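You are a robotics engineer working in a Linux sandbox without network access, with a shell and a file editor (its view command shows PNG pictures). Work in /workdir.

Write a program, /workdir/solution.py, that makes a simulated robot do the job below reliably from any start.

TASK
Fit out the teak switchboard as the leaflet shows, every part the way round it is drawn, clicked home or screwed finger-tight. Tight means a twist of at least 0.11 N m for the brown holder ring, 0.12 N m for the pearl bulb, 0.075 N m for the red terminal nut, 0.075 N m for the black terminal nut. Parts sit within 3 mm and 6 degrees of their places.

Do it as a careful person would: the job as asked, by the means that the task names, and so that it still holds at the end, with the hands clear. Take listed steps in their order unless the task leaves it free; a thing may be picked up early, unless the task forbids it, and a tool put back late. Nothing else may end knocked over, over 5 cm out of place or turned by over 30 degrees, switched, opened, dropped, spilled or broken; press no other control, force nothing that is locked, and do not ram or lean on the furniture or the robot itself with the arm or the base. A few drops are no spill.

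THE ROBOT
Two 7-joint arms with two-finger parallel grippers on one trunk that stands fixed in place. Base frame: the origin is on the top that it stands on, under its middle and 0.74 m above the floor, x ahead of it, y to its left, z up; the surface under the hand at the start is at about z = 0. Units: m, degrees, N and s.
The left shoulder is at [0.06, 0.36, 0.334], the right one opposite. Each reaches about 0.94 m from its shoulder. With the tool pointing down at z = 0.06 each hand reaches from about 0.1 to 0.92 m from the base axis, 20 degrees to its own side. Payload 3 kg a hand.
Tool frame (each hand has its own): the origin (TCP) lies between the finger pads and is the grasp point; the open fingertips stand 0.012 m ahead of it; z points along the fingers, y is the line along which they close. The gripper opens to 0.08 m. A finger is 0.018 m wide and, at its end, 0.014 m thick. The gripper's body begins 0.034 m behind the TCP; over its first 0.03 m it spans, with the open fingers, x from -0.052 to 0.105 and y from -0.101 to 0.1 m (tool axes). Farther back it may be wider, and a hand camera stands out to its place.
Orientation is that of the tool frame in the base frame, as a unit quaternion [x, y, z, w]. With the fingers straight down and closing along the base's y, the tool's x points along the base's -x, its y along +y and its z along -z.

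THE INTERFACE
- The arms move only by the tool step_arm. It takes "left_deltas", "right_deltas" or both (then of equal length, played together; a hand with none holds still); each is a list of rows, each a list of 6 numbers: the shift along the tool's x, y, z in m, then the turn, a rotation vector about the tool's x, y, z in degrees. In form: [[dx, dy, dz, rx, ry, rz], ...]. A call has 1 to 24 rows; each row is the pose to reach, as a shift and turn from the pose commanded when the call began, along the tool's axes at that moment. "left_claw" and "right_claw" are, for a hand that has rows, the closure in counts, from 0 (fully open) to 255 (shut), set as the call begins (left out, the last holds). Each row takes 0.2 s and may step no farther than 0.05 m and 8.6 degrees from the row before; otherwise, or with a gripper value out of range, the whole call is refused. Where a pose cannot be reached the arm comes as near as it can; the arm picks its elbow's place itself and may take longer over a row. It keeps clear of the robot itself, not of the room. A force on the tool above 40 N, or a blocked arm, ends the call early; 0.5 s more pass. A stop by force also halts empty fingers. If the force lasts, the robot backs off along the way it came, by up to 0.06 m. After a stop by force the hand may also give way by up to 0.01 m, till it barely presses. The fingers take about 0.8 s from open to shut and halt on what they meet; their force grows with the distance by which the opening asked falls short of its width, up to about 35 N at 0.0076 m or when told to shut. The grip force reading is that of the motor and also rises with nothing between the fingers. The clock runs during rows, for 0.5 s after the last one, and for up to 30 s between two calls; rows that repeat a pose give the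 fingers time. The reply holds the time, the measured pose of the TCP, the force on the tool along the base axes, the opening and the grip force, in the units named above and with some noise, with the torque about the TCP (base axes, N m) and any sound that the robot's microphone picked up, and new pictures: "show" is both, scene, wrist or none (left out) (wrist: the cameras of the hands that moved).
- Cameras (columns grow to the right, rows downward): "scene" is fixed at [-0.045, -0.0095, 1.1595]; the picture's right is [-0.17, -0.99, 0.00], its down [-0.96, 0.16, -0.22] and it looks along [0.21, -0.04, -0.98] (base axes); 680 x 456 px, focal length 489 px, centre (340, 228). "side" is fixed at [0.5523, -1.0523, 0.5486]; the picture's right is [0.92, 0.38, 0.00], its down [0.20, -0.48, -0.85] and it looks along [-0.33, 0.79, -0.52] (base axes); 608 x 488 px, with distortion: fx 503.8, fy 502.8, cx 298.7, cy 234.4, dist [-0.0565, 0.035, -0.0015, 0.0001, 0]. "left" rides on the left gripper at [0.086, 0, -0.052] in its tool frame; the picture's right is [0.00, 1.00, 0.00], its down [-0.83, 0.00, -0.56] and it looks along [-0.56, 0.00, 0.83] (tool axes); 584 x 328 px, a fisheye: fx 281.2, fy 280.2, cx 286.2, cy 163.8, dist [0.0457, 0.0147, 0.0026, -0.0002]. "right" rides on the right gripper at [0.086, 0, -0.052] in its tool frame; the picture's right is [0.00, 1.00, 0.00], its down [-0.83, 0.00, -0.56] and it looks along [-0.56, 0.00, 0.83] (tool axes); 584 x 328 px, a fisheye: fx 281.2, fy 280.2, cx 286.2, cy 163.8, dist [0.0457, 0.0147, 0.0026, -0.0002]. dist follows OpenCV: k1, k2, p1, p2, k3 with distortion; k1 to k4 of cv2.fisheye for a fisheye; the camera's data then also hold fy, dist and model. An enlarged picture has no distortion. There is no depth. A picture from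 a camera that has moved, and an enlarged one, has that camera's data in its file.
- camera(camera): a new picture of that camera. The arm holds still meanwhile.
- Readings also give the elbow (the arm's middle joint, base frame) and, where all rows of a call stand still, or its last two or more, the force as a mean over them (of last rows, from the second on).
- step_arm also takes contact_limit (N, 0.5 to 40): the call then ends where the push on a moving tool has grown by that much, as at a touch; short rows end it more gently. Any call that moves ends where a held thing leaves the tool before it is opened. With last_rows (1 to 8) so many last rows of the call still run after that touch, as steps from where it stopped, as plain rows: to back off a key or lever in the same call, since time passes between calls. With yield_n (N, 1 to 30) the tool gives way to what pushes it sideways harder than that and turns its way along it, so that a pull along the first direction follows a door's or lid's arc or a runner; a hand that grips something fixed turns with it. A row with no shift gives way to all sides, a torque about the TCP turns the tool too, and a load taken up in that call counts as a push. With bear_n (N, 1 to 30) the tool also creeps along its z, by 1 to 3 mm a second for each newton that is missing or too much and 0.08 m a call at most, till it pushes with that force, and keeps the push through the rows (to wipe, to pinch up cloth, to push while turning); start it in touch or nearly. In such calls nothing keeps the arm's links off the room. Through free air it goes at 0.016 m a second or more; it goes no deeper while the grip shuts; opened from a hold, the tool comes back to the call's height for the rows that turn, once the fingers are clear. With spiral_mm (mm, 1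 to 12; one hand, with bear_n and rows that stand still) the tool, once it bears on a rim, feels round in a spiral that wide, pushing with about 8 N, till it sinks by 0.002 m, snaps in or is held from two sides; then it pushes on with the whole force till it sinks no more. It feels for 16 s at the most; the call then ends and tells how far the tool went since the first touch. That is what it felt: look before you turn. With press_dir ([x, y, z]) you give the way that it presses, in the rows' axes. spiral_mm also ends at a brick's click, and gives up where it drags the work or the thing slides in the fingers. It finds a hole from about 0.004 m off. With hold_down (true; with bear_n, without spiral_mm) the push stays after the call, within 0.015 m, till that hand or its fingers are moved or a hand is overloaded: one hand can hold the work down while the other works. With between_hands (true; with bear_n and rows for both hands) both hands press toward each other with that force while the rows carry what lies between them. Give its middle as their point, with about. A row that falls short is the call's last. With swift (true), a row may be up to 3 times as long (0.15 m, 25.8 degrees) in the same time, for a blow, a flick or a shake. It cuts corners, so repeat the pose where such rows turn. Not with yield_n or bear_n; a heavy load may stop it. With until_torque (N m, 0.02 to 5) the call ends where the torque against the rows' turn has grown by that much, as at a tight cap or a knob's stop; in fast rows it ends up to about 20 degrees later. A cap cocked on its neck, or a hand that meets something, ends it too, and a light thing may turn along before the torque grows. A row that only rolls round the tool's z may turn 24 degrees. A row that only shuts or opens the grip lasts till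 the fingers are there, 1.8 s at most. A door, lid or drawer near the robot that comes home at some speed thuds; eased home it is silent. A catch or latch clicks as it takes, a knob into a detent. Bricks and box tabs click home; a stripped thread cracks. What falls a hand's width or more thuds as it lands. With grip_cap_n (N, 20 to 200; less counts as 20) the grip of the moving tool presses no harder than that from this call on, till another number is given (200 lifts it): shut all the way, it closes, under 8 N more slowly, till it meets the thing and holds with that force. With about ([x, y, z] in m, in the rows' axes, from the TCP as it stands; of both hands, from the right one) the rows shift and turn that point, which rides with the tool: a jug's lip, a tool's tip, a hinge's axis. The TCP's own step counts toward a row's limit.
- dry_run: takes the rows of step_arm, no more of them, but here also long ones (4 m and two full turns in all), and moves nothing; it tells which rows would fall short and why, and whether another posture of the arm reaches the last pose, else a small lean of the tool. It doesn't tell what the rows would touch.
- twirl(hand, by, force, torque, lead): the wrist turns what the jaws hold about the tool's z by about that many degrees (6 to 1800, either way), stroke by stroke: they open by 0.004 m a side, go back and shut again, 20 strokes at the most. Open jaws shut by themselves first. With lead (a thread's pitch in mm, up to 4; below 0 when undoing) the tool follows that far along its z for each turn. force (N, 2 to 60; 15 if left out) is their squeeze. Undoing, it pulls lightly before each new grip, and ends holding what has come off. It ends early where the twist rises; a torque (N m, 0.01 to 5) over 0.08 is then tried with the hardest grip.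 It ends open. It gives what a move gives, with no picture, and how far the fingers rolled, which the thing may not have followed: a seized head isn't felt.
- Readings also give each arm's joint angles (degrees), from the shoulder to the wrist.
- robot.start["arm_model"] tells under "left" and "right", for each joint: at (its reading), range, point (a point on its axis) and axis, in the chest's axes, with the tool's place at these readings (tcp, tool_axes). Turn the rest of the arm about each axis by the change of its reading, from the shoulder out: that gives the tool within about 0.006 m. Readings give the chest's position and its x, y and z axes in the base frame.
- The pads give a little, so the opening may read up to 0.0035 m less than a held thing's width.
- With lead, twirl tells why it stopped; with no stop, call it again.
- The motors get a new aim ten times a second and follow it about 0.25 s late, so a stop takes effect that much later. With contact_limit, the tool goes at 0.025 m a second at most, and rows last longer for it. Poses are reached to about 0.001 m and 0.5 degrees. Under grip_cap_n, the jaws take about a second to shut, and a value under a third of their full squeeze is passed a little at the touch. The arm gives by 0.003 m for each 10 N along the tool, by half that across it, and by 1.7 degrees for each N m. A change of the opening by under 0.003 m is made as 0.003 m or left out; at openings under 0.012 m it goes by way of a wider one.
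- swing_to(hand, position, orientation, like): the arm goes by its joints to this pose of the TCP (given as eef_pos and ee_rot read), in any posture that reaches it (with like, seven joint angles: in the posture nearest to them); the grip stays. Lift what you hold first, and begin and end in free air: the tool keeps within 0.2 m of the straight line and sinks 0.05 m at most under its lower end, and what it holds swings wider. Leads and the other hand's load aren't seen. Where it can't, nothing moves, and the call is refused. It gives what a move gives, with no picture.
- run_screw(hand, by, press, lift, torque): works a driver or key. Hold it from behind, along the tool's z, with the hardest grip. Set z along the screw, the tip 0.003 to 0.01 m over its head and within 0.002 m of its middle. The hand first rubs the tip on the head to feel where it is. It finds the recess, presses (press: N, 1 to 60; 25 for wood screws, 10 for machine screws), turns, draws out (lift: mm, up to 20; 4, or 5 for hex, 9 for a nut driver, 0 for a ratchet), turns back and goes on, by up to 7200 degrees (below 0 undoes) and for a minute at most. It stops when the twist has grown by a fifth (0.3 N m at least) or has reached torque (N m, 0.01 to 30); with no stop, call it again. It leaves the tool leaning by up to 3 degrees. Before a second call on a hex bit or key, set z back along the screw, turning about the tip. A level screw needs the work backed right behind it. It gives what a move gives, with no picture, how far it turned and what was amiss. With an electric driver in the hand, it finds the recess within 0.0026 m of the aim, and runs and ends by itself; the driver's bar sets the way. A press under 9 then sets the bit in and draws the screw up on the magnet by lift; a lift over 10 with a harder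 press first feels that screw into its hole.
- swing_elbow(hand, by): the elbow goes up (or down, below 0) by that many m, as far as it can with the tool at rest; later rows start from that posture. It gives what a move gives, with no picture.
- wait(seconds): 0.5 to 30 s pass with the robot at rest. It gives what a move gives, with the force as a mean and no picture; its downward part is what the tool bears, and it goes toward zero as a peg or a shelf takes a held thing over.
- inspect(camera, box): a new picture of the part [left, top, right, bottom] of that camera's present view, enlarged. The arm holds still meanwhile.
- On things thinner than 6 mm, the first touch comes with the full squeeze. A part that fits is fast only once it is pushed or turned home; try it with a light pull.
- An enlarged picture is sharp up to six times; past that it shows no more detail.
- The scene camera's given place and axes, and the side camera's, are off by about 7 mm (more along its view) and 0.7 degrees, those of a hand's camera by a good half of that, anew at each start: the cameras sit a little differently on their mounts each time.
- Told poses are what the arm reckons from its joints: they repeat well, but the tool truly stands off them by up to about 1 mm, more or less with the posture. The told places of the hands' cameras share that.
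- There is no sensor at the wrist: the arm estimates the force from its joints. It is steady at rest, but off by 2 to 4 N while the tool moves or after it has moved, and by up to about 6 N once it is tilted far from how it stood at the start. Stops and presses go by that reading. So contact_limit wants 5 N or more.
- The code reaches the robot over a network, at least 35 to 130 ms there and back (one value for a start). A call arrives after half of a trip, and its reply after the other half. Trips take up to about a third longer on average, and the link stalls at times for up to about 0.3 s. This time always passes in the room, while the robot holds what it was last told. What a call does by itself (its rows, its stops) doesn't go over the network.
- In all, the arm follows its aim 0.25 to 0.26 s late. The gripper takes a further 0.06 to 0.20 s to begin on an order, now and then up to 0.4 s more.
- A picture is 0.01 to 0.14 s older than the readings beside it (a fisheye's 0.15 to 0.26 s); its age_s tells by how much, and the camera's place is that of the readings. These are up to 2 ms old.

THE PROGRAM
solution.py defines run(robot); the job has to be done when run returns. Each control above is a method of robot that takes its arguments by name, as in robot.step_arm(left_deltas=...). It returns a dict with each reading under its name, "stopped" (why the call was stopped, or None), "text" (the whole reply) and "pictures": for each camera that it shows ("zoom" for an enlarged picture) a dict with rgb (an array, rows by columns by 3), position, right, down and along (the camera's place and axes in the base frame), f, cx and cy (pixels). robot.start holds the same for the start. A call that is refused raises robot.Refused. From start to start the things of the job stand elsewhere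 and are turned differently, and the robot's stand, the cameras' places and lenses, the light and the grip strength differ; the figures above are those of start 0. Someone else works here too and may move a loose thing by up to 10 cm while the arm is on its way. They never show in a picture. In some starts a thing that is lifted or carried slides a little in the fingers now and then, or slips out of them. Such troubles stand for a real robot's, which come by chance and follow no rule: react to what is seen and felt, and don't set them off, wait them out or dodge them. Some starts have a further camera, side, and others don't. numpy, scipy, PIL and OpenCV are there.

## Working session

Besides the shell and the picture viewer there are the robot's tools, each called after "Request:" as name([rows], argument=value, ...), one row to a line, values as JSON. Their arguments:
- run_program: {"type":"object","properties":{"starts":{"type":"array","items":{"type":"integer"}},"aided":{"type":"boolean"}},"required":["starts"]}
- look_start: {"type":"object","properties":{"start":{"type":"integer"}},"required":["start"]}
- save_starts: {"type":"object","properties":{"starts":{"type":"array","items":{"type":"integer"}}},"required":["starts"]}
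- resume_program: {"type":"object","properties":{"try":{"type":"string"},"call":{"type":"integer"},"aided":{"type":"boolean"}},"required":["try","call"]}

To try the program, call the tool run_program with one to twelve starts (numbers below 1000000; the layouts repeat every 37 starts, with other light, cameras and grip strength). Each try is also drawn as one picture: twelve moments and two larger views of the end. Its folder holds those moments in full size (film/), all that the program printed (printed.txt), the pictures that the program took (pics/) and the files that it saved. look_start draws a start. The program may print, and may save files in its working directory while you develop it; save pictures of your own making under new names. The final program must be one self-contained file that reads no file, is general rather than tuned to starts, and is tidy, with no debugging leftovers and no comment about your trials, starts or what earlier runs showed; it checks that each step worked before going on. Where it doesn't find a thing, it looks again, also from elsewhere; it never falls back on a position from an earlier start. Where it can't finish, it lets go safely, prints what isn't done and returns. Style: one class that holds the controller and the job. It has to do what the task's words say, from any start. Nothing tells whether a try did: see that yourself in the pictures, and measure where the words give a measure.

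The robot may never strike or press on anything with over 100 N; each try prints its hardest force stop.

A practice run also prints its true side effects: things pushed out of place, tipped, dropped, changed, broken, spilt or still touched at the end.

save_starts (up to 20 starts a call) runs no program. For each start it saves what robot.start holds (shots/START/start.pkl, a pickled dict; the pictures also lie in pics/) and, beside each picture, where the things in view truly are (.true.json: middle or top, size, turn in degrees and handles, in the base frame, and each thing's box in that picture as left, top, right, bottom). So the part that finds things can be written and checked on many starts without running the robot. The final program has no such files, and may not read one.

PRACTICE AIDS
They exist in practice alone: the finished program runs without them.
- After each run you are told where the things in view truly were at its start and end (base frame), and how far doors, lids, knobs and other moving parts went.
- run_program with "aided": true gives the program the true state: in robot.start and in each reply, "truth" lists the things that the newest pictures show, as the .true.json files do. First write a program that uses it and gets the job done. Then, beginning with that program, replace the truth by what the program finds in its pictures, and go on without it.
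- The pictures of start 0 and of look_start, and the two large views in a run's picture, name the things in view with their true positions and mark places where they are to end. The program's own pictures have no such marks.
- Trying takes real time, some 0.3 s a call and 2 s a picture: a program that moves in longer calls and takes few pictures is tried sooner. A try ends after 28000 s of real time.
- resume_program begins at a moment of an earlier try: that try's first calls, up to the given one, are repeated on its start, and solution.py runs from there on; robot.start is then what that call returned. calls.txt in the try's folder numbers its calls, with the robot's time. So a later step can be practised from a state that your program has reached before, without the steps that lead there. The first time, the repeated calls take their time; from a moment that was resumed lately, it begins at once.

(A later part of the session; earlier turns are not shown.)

View /workdir/v/m1.png

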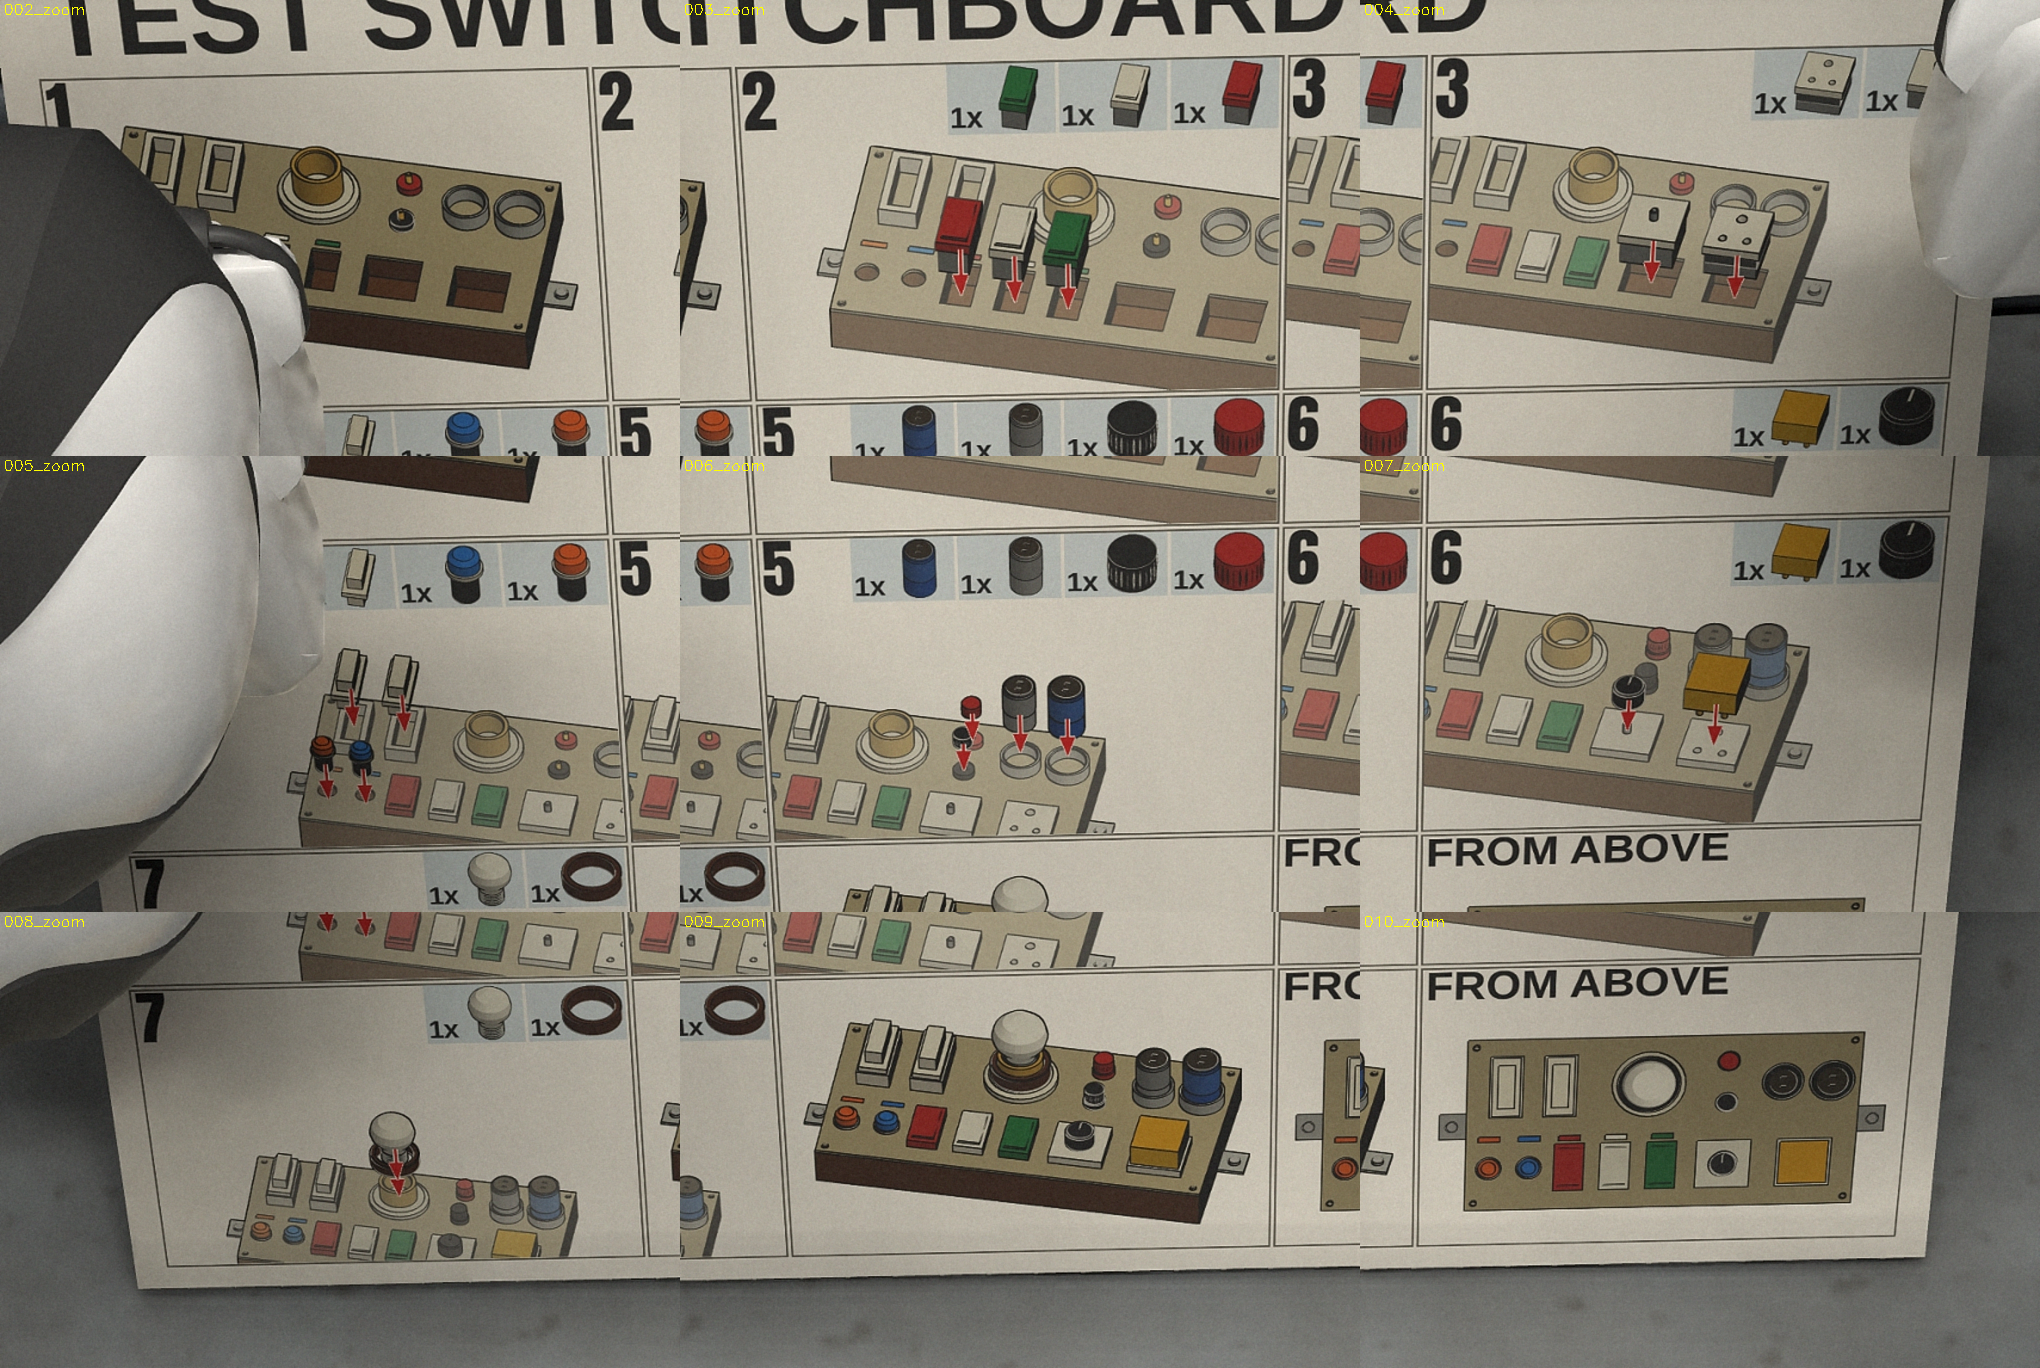

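View /workdir/runs/003_start6/pics/011_zoom.png

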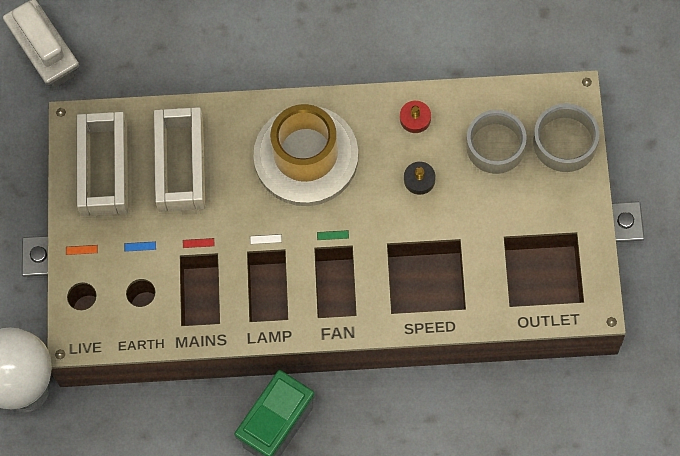

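View /workdir/runs/003_start6/film.png

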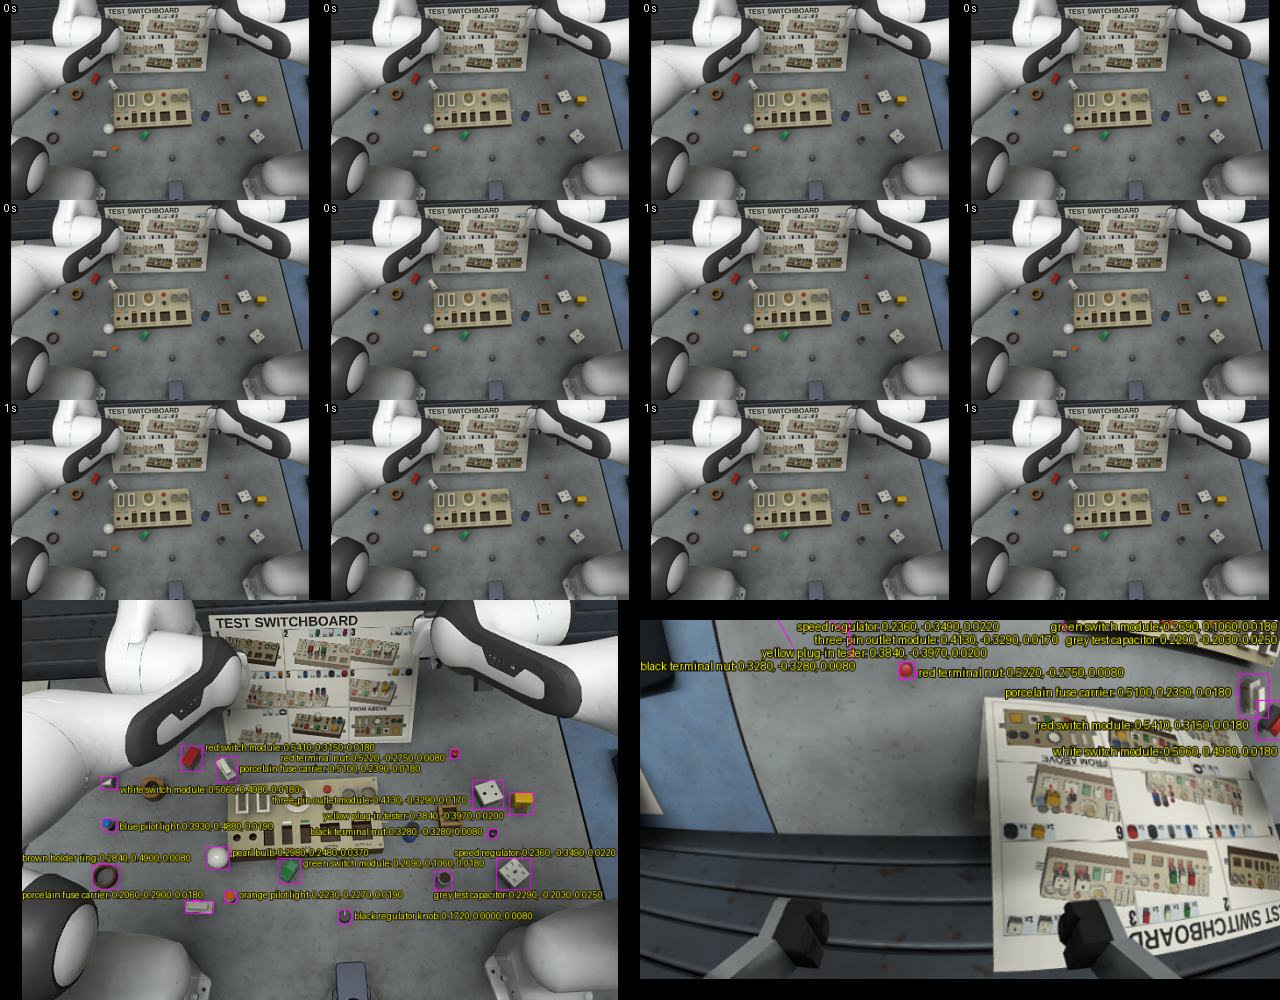

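```bash
cd /workdir; cat > solution.py <<'E'
import numpy as np, cv2, pickle
def proj(p,X):
    d=np.array(X)-p['position']
    x,y,z=d@p['right'],d@p['down'],d@p['along']
    x/=z;y/=z
    if p.get('model')=='radial':
        k=p['dist']; r=x*x+y*y; s=1+k[0]*r+k[1]*r*r; x*=s;y*=s
    return p['cx']+p['f']*x,p['cy']+p.get('fy',p['f'])*y,z
def run(robot):
    T=robot.start['truth']; print(T)
    th=T['things'] if isinstance(T,dict) else T
    for cam in ('scene','side'):
        tiles=[]
        for t in th:
            u,v,z=proj(robot.start['pictures'][cam],t['centre'])
            H,W=robot.start['pictures'][cam]['rgb'].shape[:2]
            try:
                r=robot.inspect(camera=cam,box=[int(u-W/12),int(v-H/12),int(u+W/12),int(v+H/12)])
            except robot.Refused as e:
                print(e); continue
            p=r['pictures']['zoom']
            if len(tiles)==0: print(r.keys(), r.get('truth'))
            u,v,z=proj(p,t['centre']); h=0.045*p['f']/z
            M=np.array([[200/h,0,200-200*u/h],[0,200/h,200-200*v/h]])
            tiles.append(cv2.warpAffine(p['rgb'],M,(400,400),flags=cv2.INTER_CUBIC))
        while len(tiles)<16: tiles.append(tiles[0]*0)
        cv2.imwrite(f'parts_{cam}.png',np.vstack([np.hstack(tiles[i:i+4]) for i in range(0,16,4)])[:,:,::-1])
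E
```

```text
(no output)
```

Request:
run_program(starts=[0], aided=true)

```text
start 0: the program ran to its end; ended at 3 s after 32 calls; force stops 0; side effects: none; picture: runs/004_start0/film.png
truly, at the start (base frame, m): red switch module middle [0.484, 0.311, 0.018], turned 61.0 degrees; white switch module middle [0.49, 0.035, 0.018], turned 162.0 degrees; green switch module middle [0.28, 0.043, 0.018], turned 74.0 degrees; speed regulator middle [0.27, -0.565, 0.022], turned -166.0 degrees; black regulator knob middle [0.484, -0.259, 0.008], turned 27.0 degrees; three-pin outlet module middle [0.473, -0.608, 0.017], turned 19.0 degrees; yellow plug-in tester middle [0.407, -0.383, 0.02], turned -43.0 degrees; orange pilot light middle [0.247, -0.167, 0.019], turned -25.0 degrees; blue pilot light middle [0.372, 0.1, 0.019], turned -165.0 degrees; porcelain fuse carrier middle [0.122, 0.16, 0.018], turned 139.0 degrees; porcelain fuse carrier middle [0.183, 0.086, 0.018], turned -136.0 degrees; brown holder ring middle [0.582, 0.221, 0.008], turned -48.0 degrees; pearl bulb middle [0.301, 0.168, 0.037], turned -102.0 degrees; red terminal nut middle [0.551, -0.344, 0.008], turned 100.0 degrees; black terminal nut middle [0.509, -0.312, 0.008], turned 112.0 degrees; grey test capacitor middle [0.181, -0.226, 0.025], turned -116.0 degrees
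truly, at the end (base frame, m): red switch module middle [0.484, 0.311, 0.018], turned 61.0 degrees; white switch module middle [0.49, 0.035, 0.018], turned 162.0 degrees; green switch module middle [0.28, 0.043, 0.018], turned 74.0 degrees; speed regulator middle [0.27, -0.565, 0.022], turned -166.0 degrees; black regulator knob middle [0.484, -0.259, 0.008], turned 27.0 degrees; three-pin outlet module middle [0.473, -0.608, 0.017], turned 19.0 degrees; yellow plug-in tester middle [0.407, -0.383, 0.02], turned -43.0 degrees; orange pilot light middle [0.247, -0.167, 0.019], turned -25.0 degrees; blue pilot light middle [0.372, 0.1, 0.019], turned -165.0 degrees; porcelain fuse carrier middle [0.122, 0.16, 0.018], turned 139.0 degrees; porcelain fuse carrier middle [0.183, 0.086, 0.018], turned -136.0 degrees; brown holder ring middle [0.582, 0.221, 0.008], turned -48.0 degrees; pearl bulb middle [0.301, 0.168, 0.037], turned -102.0 degrees; red terminal nut middle [0.551, -0.344, 0.008], turned 100.0 degrees; black terminal nut middle [0.509, -0.312, 0.008], turned 112.0 degrees; grey test capacitor middle [0.181, -0.226, 0.025], turned -116.0 degrees
.0, 0.05]}]
dict_keys(['stopped', 'text', '5.89 times; it has an f, cx and cy of its own', 'truth', 'pictures']) [{'name': 'red switch module', 'centre': [0.484, 0.311, 0.018], 'size': [0.025, 0.045, 0.035], 'yaw': 61.0, 'tilt': 0, 'foot_top_z': [0.0, 0.035]}, {'name': 'white switch module', 'centre': [0.49, 0.035, 0.018], 'size': [0.025, 0.045, 0.035], 'yaw': 162.0, 'tilt': 0, 'foot_top_z': [0.0, 0.035]}, {'name': 'green switch module', 'centre': [0.28, 0.043, 0.018], 'size': [0.025, 0.045, 0.035], 'yaw': 74.0, 'tilt': 0, 'foot_top_z': [0.0, 0.035]}, {'name': 'speed regulator', 'centre': [0.27, -0.565, 0.022], 'size':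 [0.045, 0.045, 0.043], 'yaw': -166.0, 'tilt': 0, 'foot_top_z': [0.0, 0.043]}, {'name': 'black regulator knob', 'centre': [0.484, -0.259, 0.008], 'size': [0.024, 0.024, 0.016], 'yaw': 27.0, 'tilt': 0, 'foot_top_z': [0.0, 0.017]}, {'name': 'three-pin outlet module', 'centre': [0.473, -0.608, 0.017], 'size': [0.045, 0.045, 0.033], 'yaw': 19.0, 'tilt': 0, 'foot_top_z': [0.0, 0.033]}, {'name': 'yellow plug-in tester', 'centre': [0.407, -0.383, 0.02], 'size': [0.04, 0.04, 0.044], 'yaw': -43.0, 'tilt': 90, 'foot_top_z': [0.0, 0.04]}, {'name': 'orange pilot light', 'centre': [0.247, -0.167, 0.019], 'size': [0.021, 0.021, 0.038], 'yaw': -25.0, 'tilt': 0, 'foot_top_z': [0.0, 0.038]}, {'name': 'blue pilot light', 'centre': [0.372, 0.1, 0.019], 'size': [0.021, 0.021, 0.038], 'yaw': -165.0, 'tilt': 0, 'foot_top_z': [0.0, 0.038]}, {'name': 'porcelain fuse carrier', 'centre': [0.122, 0.16, 0.018], 'size': [0.023, 0.054, 0.036], 'yaw': 139.0, 'tilt': 0, 'foot_top_z': [0.0, 0.036]}, {'name': 'porcelain fuse carrier', 'centre': [0.183, 0.086, 0.018], 'size': [0.023, 0.054, 0.036], 'yaw': -136.0, 'tilt': 0, 'foot_top_z': [0.0, 0.036]}, {'name': 'brown holder ring', 'centre': [0.582, 0.221, 0.008], 'size': [0.049, 0.049, 0.016], 'yaw': -48.0, 'tilt': 0, 'foot_top_z': [0.0, 0.016]}, {'name': 'pearl bulb', 'centre': [0.301, 0.168, 0.037], 'size': [0.045, 0.045, 0.073], 'yaw': -102.0, 'tilt': 0, 'foot_top_z': [0.0, 0.073]}, {'name': 'red terminal nut', 'centre': [0.551, -0.344, 0.008], 'size': [0.016, 0.016, 0.015], 'yaw': 100.0, 'tilt': 0, 'foot_top_z': [0.0, 0.015]}, {'name': 'black terminal nut', 'centre': [0.509, -0.312, 0.008], 'size': [0.016, 0.016, 0.015], 'yaw': 112.0, 'tilt': 0, 'foot_top_z': [0.0, 0.015]}, {'name': 'grey test capacitor', 'centre': [0.181, -0.226, 0.025], 'size': [0.027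, 0.027, 0.05], 'yaw': -116.0, 'tilt': 0, 'foot_top_z': [0.0, 0.05]}]
```

```bash
cd /workdir; ls runs/004_start0
```

```text
calls.txt
film
film.png
parts_scene.png
parts_side.png
pics
printed.txt
solution.py
```

View /workdir/runs/004_start0/parts_scene.png

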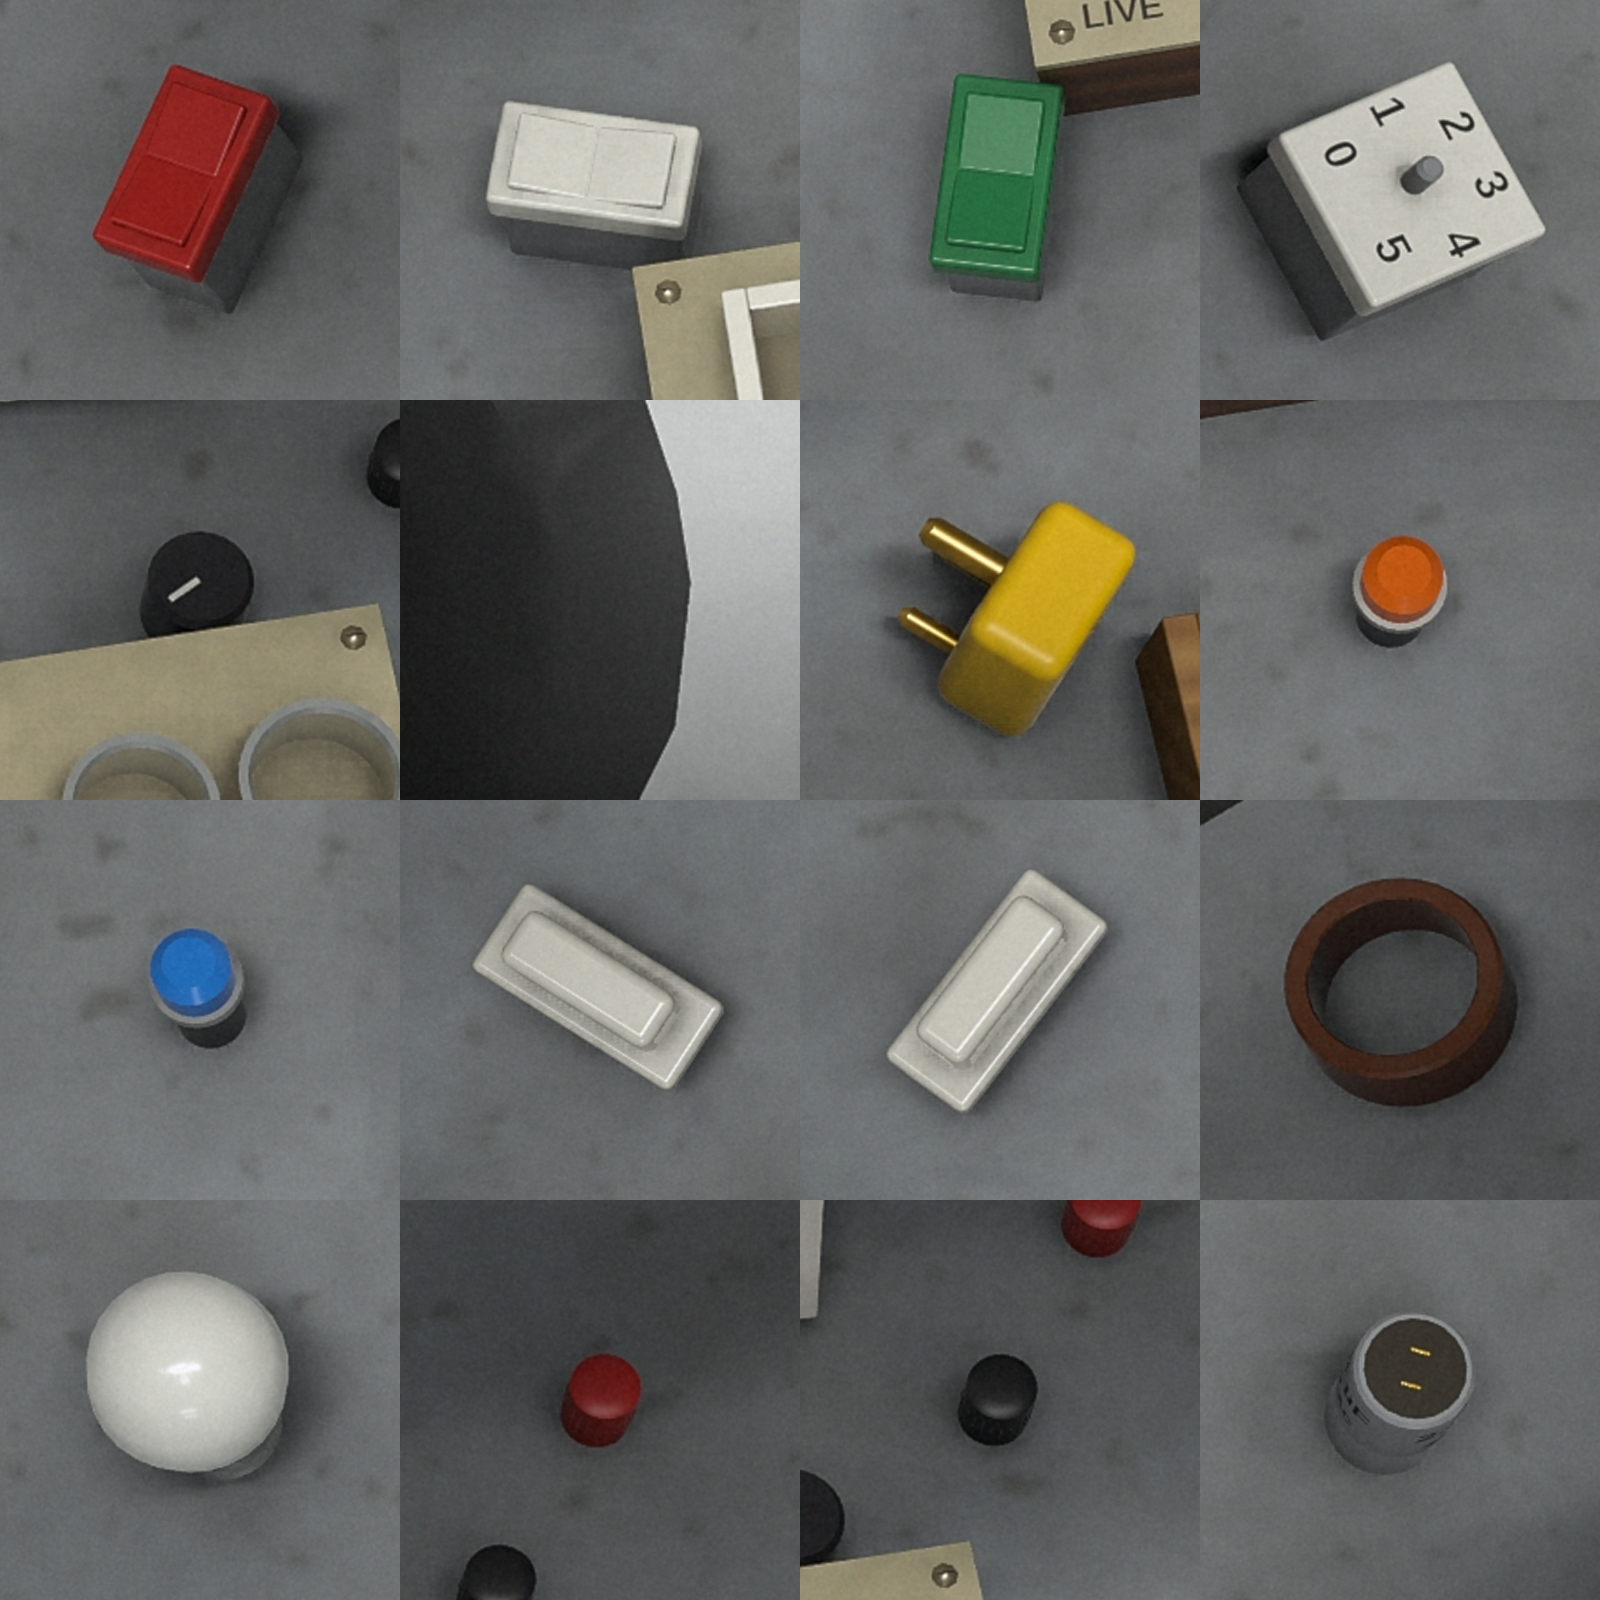

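View /workdir/runs/004_start0/parts_side.png

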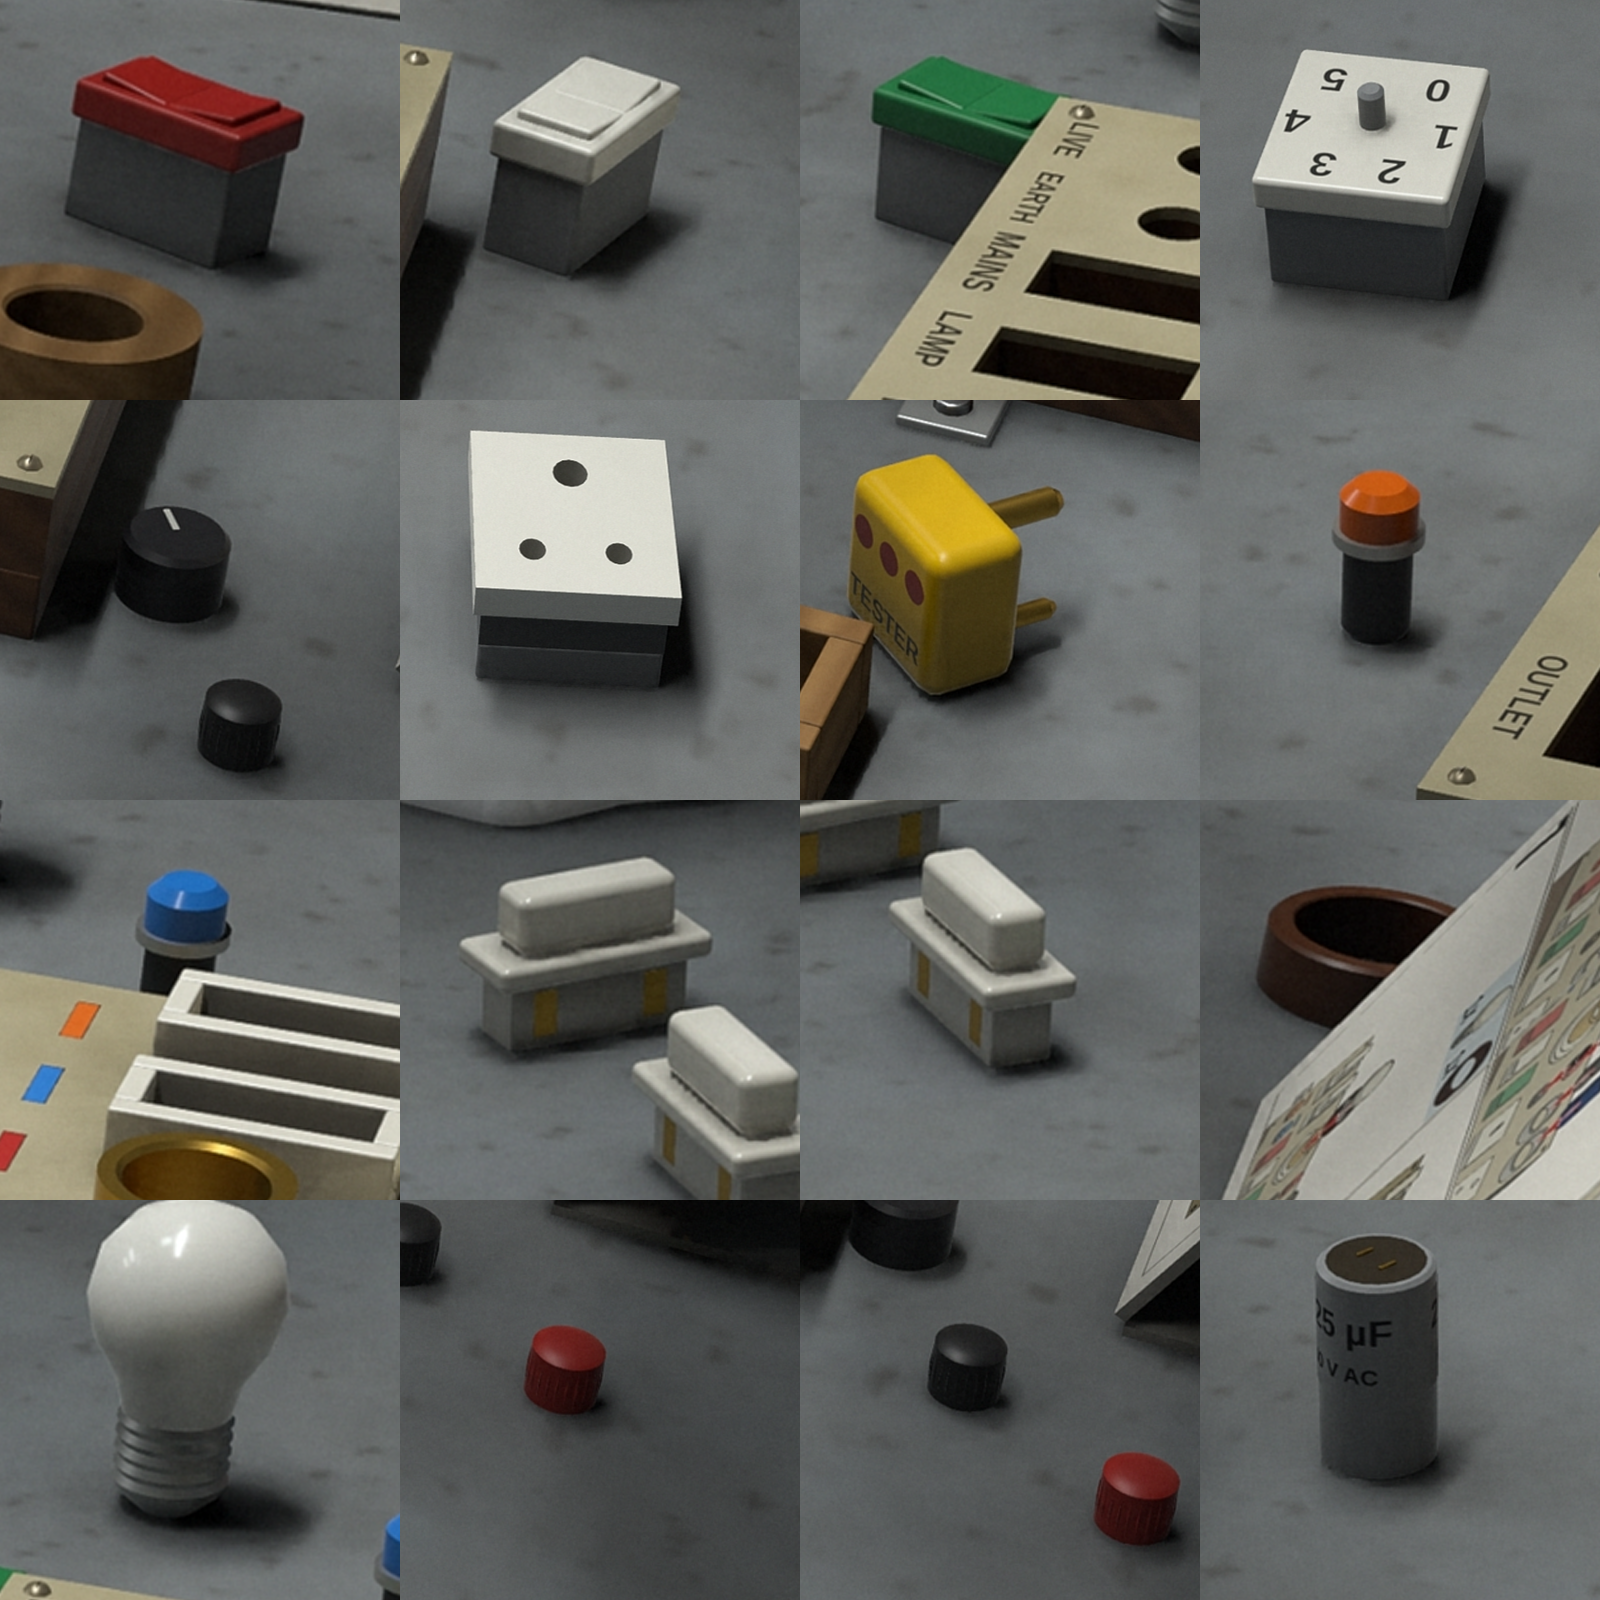

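```bash
cd /workdir; mkdir -p dev; cat > dev/base.py <<'E'
import numpy as np, cv2, pickle, time, os
from scipy.spatial.transform import Rotation as Rot
DOWN=np.diag([-1.,1,-1])
def rz(a): return Rot.from_euler('z',a,degrees=True).as_matrix()
def ry(a): return Rot.from_euler('y',a,degrees=True).as_matrix()
def rx(a): return Rot.from_euler('x',a,degrees=True).as_matrix()
def proj(p,X):
    d=np.array(X)-p['position']
    x,y,z=d@p['right'],d@p['down'],d@p['along']
    if p.get('model')=='fisheye':
        r=np.hypot(x,y); t=np.arctan2(r,z); k=p['dist']; t=t*(1+k[0]*t**2+k[1]*t**4+k[2]*t**6+k[3]*t**8)
        x,y=x/(r+1e-12)*t,y/(r+1e-12)*t
    else:
        x=x/z;y=y/z
    if p.get('model')=='radial':
        k=p['dist']; r=x*x+y*y; s=1+k[0]*r+k[1]*r*r; x*=s;y*=s
    return p['cx']+p['f']*x,p['cy']+p.get('fy',p['f'])*y,z
class B:
    def __init__(s,robot):
        s.r=robot; s.st=dict(robot.start); s.log=[]; s.t0=time.time()
    def call(s,name,**k):
        t=time.time(); r=getattr(s.r,name)(**k)
        if 'time_s' in r:
            dt=r['time_s']-s.st.get('time_s',0); s.st.update(r)
        else: dt=0
        print(f'  [{name} real {time.time()-t:.1f} sim {dt:.1f}]',r['stopped'] or '')
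        return r
    def pose(s,h): return np.array(s.st[h+'_eef_pos']),Rot.from_quat(s.st[h+'_ee_rot']).as_matrix()
    def move(s,h,p,R=None,step=0.04,turn=8,hold=0,**k):
        while True:
            p0,R0=s.pose(h)
            if R is None: R=R0
            d=R0.T@(np.array(p)-p0); w=Rot.from_matrix(R0.T@R).as_rotvec(degrees=True)
            n=int(max(np.linalg.norm(d)/step,np.linalg.norm(w)/turn))+1
            rows=[list(np.r_[d,w]*min(i+1,n)/n) for i in range(n+hold)]
            r=s.call('step_arm',**{h+'_deltas':rows[:24]},**k)
            if n<=24 or r['stopped']: break
        p1,R1=s.pose(h)
        print(h,'at',p1,'err mm',np.round((p1-p)*1e3,1),np.round(Rot.from_matrix(R1@R.T).as_rotvec(degrees=True),2),s.st[h+'_joint angles'],'F',s.st[h+'_wrist_force'])
        return r
    def zoom(s,cam,box,tag=''):
        r=s.call('inspect',camera=cam,box=[int(b) for b in box]); p=r['pictures']['zoom']
        s.log.append((tag,cam,p,{k:v for k,v in s.st.items() if k not in('pictures','text','arm_model')}))
        return p
    def hzoom(s,h,X,z,tag=''):
        p,R=s.pose(h)
        c=dict(position=p+R@[0.086,0,-0.052],right=R[:,1],down=R@[-0.8266,0,-0.5628],along=R@[-0.5628,0,0.8266],f=281.2,cx=286.2,cy=163.8,model='fisheye',dist=[0.0457,0.0147,0.0026,-0.0002])
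        u,v,_=proj(c,X)
        return s.zoom(h,[u-292/z,v-164/z,u+292/z,v+164/z],tag)
    def view(s,h,X,dist,R,**k):
        al=R@[-0.5628,0,0.8266]
        return s.move(h,np.array(X)-al*dist-R@[0.086,0,-0.052],R,hold=2,**k)
    def save(s): pickle.dump(s.log,open('log.pkl','wb'))
E
cat dev/base.py > solution.py; cat >> solution.py <<'E'
def run(robot):
    print(os.getcwd(),os.cpu_count())
    b=B(robot)
    C=np.array([0.39,0.06,0.03])
    b.move('right',[0.4,-0.4,0.33],DOWN)
    for yaw,tilt,dist in [(0,0,0.3),(0,25,0.28),(50,10,0.28),(-50,10,0.28),(-100,20,0.3)]:
        b.view('left',C,dist,rz(yaw)@ry(tilt)@DOWN)
        b.view('left',C,dist,rz(yaw)@ry(tilt)@DOWN)
        p=b.hzoom('left',C,1.4,'board')
        print({a:(v.shape if a=='rgb' else v) for a,v in p.items()})
        for dy in (-0.11,0,0.11):
            p=b.hzoom('left',C+[0,dy,0],2.4,'part')
        print({a:(v.shape if a=='rgb' else v) for a,v in p.items()})
    r=b.call('camera',camera='left'); print(r['text'])
    b.move('left',[0.4,0.4,0.33],DOWN)
    r=b.view('right',[0.60,-0.13,0.03],0.2,DOWN,show='wrist'); print(r['text'])
    b.hzoom('right',[0.60,-0.13,0.03],2.5)
    b.hzoom('right',[0.60,-0.11,0.03],5)
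    b.hzoom('right',[0.60,-0.16,0.03],5)
    r=b.view('right',[0.61,0.0,0.03],0.2,DOWN,show='wrist')
    b.hzoom('right',[0.61,0.02,0.03],4)
    b.hzoom('right',[0.72,0.0,0.15],4)
    b.save()
E
```

```text
(no output)
```

Request:
run_program(starts=[6])

```text
start 6: the program crashed; ended at 24 s after 31 calls; force stops 0; side effects: none; picture: runs/005_start6/film.png
truly, at the start (base frame, m): red switch module middle [0.541, 0.315, 0.018], turned 61.0 degrees; white switch module middle [0.506, 0.498, 0.018], turned 86.0 degrees; green switch module middle [0.269, 0.106, 0.018], turned 53.0 degrees; speed regulator middle [0.236, -0.349, 0.022], turned -56.0 degrees; black regulator knob middle [0.172, 0.0, 0.008], turned -99.0 degrees; three-pin outlet module middle [0.413, -0.329, 0.017], turned 17.0 degrees; yellow plug-in tester middle [0.384, -0.397, 0.02], turned 86.0 degrees; orange pilot light middle [0.223, 0.227, 0.019], turned -15.0 degrees; blue pilot light middle [0.393, 0.488, 0.019], turned 26.0 degrees; porcelain fuse carrier middle [0.51, 0.239, 0.018], turned 120.0 degrees; porcelain fuse carrier middle [0.206, 0.29, 0.018], turned -5.0 degrees; brown holder ring middle [0.284, 0.49, 0.008], turned 175.0 degrees; pearl bulb middle [0.298, 0.248, 0.037], turned 150.0 degrees; red terminal nut middle [0.522, -0.275, 0.008], turned -60.0 degrees; black terminal nut middle [0.328, -0.328, 0.008], turned 152.0 degrees; grey test capacitor middle [0.229, -0.203, 0.025], turned -49.0 degrees
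truly, at the end (base frame, m): red switch module middle [0.541, 0.315, 0.018], turned 61.0 degrees; white switch module middle [0.506, 0.498, 0.018], turned 86.0 degrees; green switch module middle [0.269, 0.106, 0.018], turned 53.0 degrees; speed regulator middle [0.236, -0.349, 0.022], turned -56.0 degrees; black regulator knob middle [0.172, 0.0, 0.008], turned -99.0 degrees; three-pin outlet module middle [0.413, -0.329, 0.017], turned 17.0 degrees; yellow plug-in tester middle [0.384, -0.397, 0.02], turned 86.0 degrees; orange pilot light middle [0.223, 0.227, 0.019], turned -15.0 degrees; blue pilot light middle [0.393, 0.488, 0.019], turned 26.0 degrees; porcelain fuse carrier middle [0.51, 0.239, 0.018], turned 120.0 degrees; porcelain fuse carrier middle [0.206, 0.29, 0.018], turned -5.0 degrees; brown holder ring middle [0.284, 0.49, 0.008], turned 175.0 degrees; pearl bulb middle [0.298, 0.248, 0.037], turned 150.0 degrees; red terminal nut middle [0.522, -0.275, 0.008], turned -60.0 degrees; black terminal nut middle [0.328, -0.328, 0.008], turned 152.0 degrees; grey test capacitor middle [0.229, -0.203, 0.025], turned -49.0 degrees
45.5, 2.0, 53.5, -9.8] F [0.8, -0.2, 0.6]
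  [step_arm real 1.4 sim 1.3] 
left at [0.3646 0.0902 0.219 ] err mm [-0.1  0.1 -0.2] [-0.12 -0.32  0.1 ] [24.0, -9.8, 18.1, 145.8, 1.8, 53.1, -9.5] F [0.9, -0.1, 2.3]
  [inspect real 1.5 sim 0.0] 
{'position': array([0.3149, 0.1486, 0.2845]), 'right': array([0.7657, 0.6432, 0.0037]), 'down': array([ 0.5841, -0.6978,  0.4146]), 'along': array([ 0.2692, -0.3153, -0.91  ]), 'f': 312.3, 'cx': 293.1, 'cy': 293.8, 'age_s': 0.216, 'rgb': (584, 584, 3)}
  [inspect real 1.2 sim 0.0] 
  [inspect real 1.3 sim 0.0] 
  [inspect real 1.3 sim 0.0] 
{'position': array([0.3149, 0.1486, 0.2844]), 'right': array([0.7657, 0.6432, 0.0036]), 'down': array([ 0.5841, -0.6978,  0.4146]), 'along': array([ 0.2692, -0.3154, -0.91  ]), 'f': 537.9, 'cx': 95.2, 'cy': 498.6, 'age_s': 0.229, 'rgb': (584, 584, 3)}
  [step_arm real 1.7 sim 2.9] 
left at [0.3924 0.0705 0.2426] err mm [ 0.5 -0.2  0.1] [ 0.46  0.08 -0.03] [26.7, -4.7, 20.0, 136.6, -16.6, 61.5, -43.9] F [0.0, 1.1, 2.2]
  [step_arm real 0.9 sim 1.2] 
left at [0.3912 0.0707 0.2426] err mm [-0.7  0.   0.1] [-0.11  0.2   0.06] [26.7, -5.1, 19.9, 137.0, -16.1, 61.0, -44.1] F [0.8, 0.8, 1.8]
  [inspect real 2.0 sim 0.0] 
{'position': array([0.4023, 0.1333, 0.3205]), 'right': array([ 0.9848, -0.1735, -0.0035]), 'down': array([-0.1673, -0.9545,  0.2468]), 'along': array([-0.0461, -0.2425, -0.9691]), 'f': 311.6, 'cx': 290.2, 'cy': 293.1, 'age_s': 0.219, 'rgb': (584, 584, 3)}
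  [inspect real 1.2 sim 0.0] 
  [inspect real 1.3 sim 0.0] 
Traceback (most recent call last):
  File "solution.py", line 65, in run
    p=b.hzoom('left',C+[0,dy,0],2.4,'part')
  File "solution.py", line 49, in hzoom
    return s.zoom(h,[u-292/z,v-164/z,u+292/z,v+164/z],tag)
           ~~~~~~^^^^^^^^^^^^^^^^^^^^^^^^^^^^^^^^^^^^^^^^^
  File "solution.py", line 42, in zoom
    r=s.call('inspect',camera=cam,box=[int(b) for b in box]); p=r['pictures']['zoom']
  File "solution.py", line 22, in call
    t=time.time(); r=getattr(s.r,name)(**k)
                     ~~~~~~~~~~~~~~~~~^^^^^
Refused: -8 is not a number from 0 to 328
```

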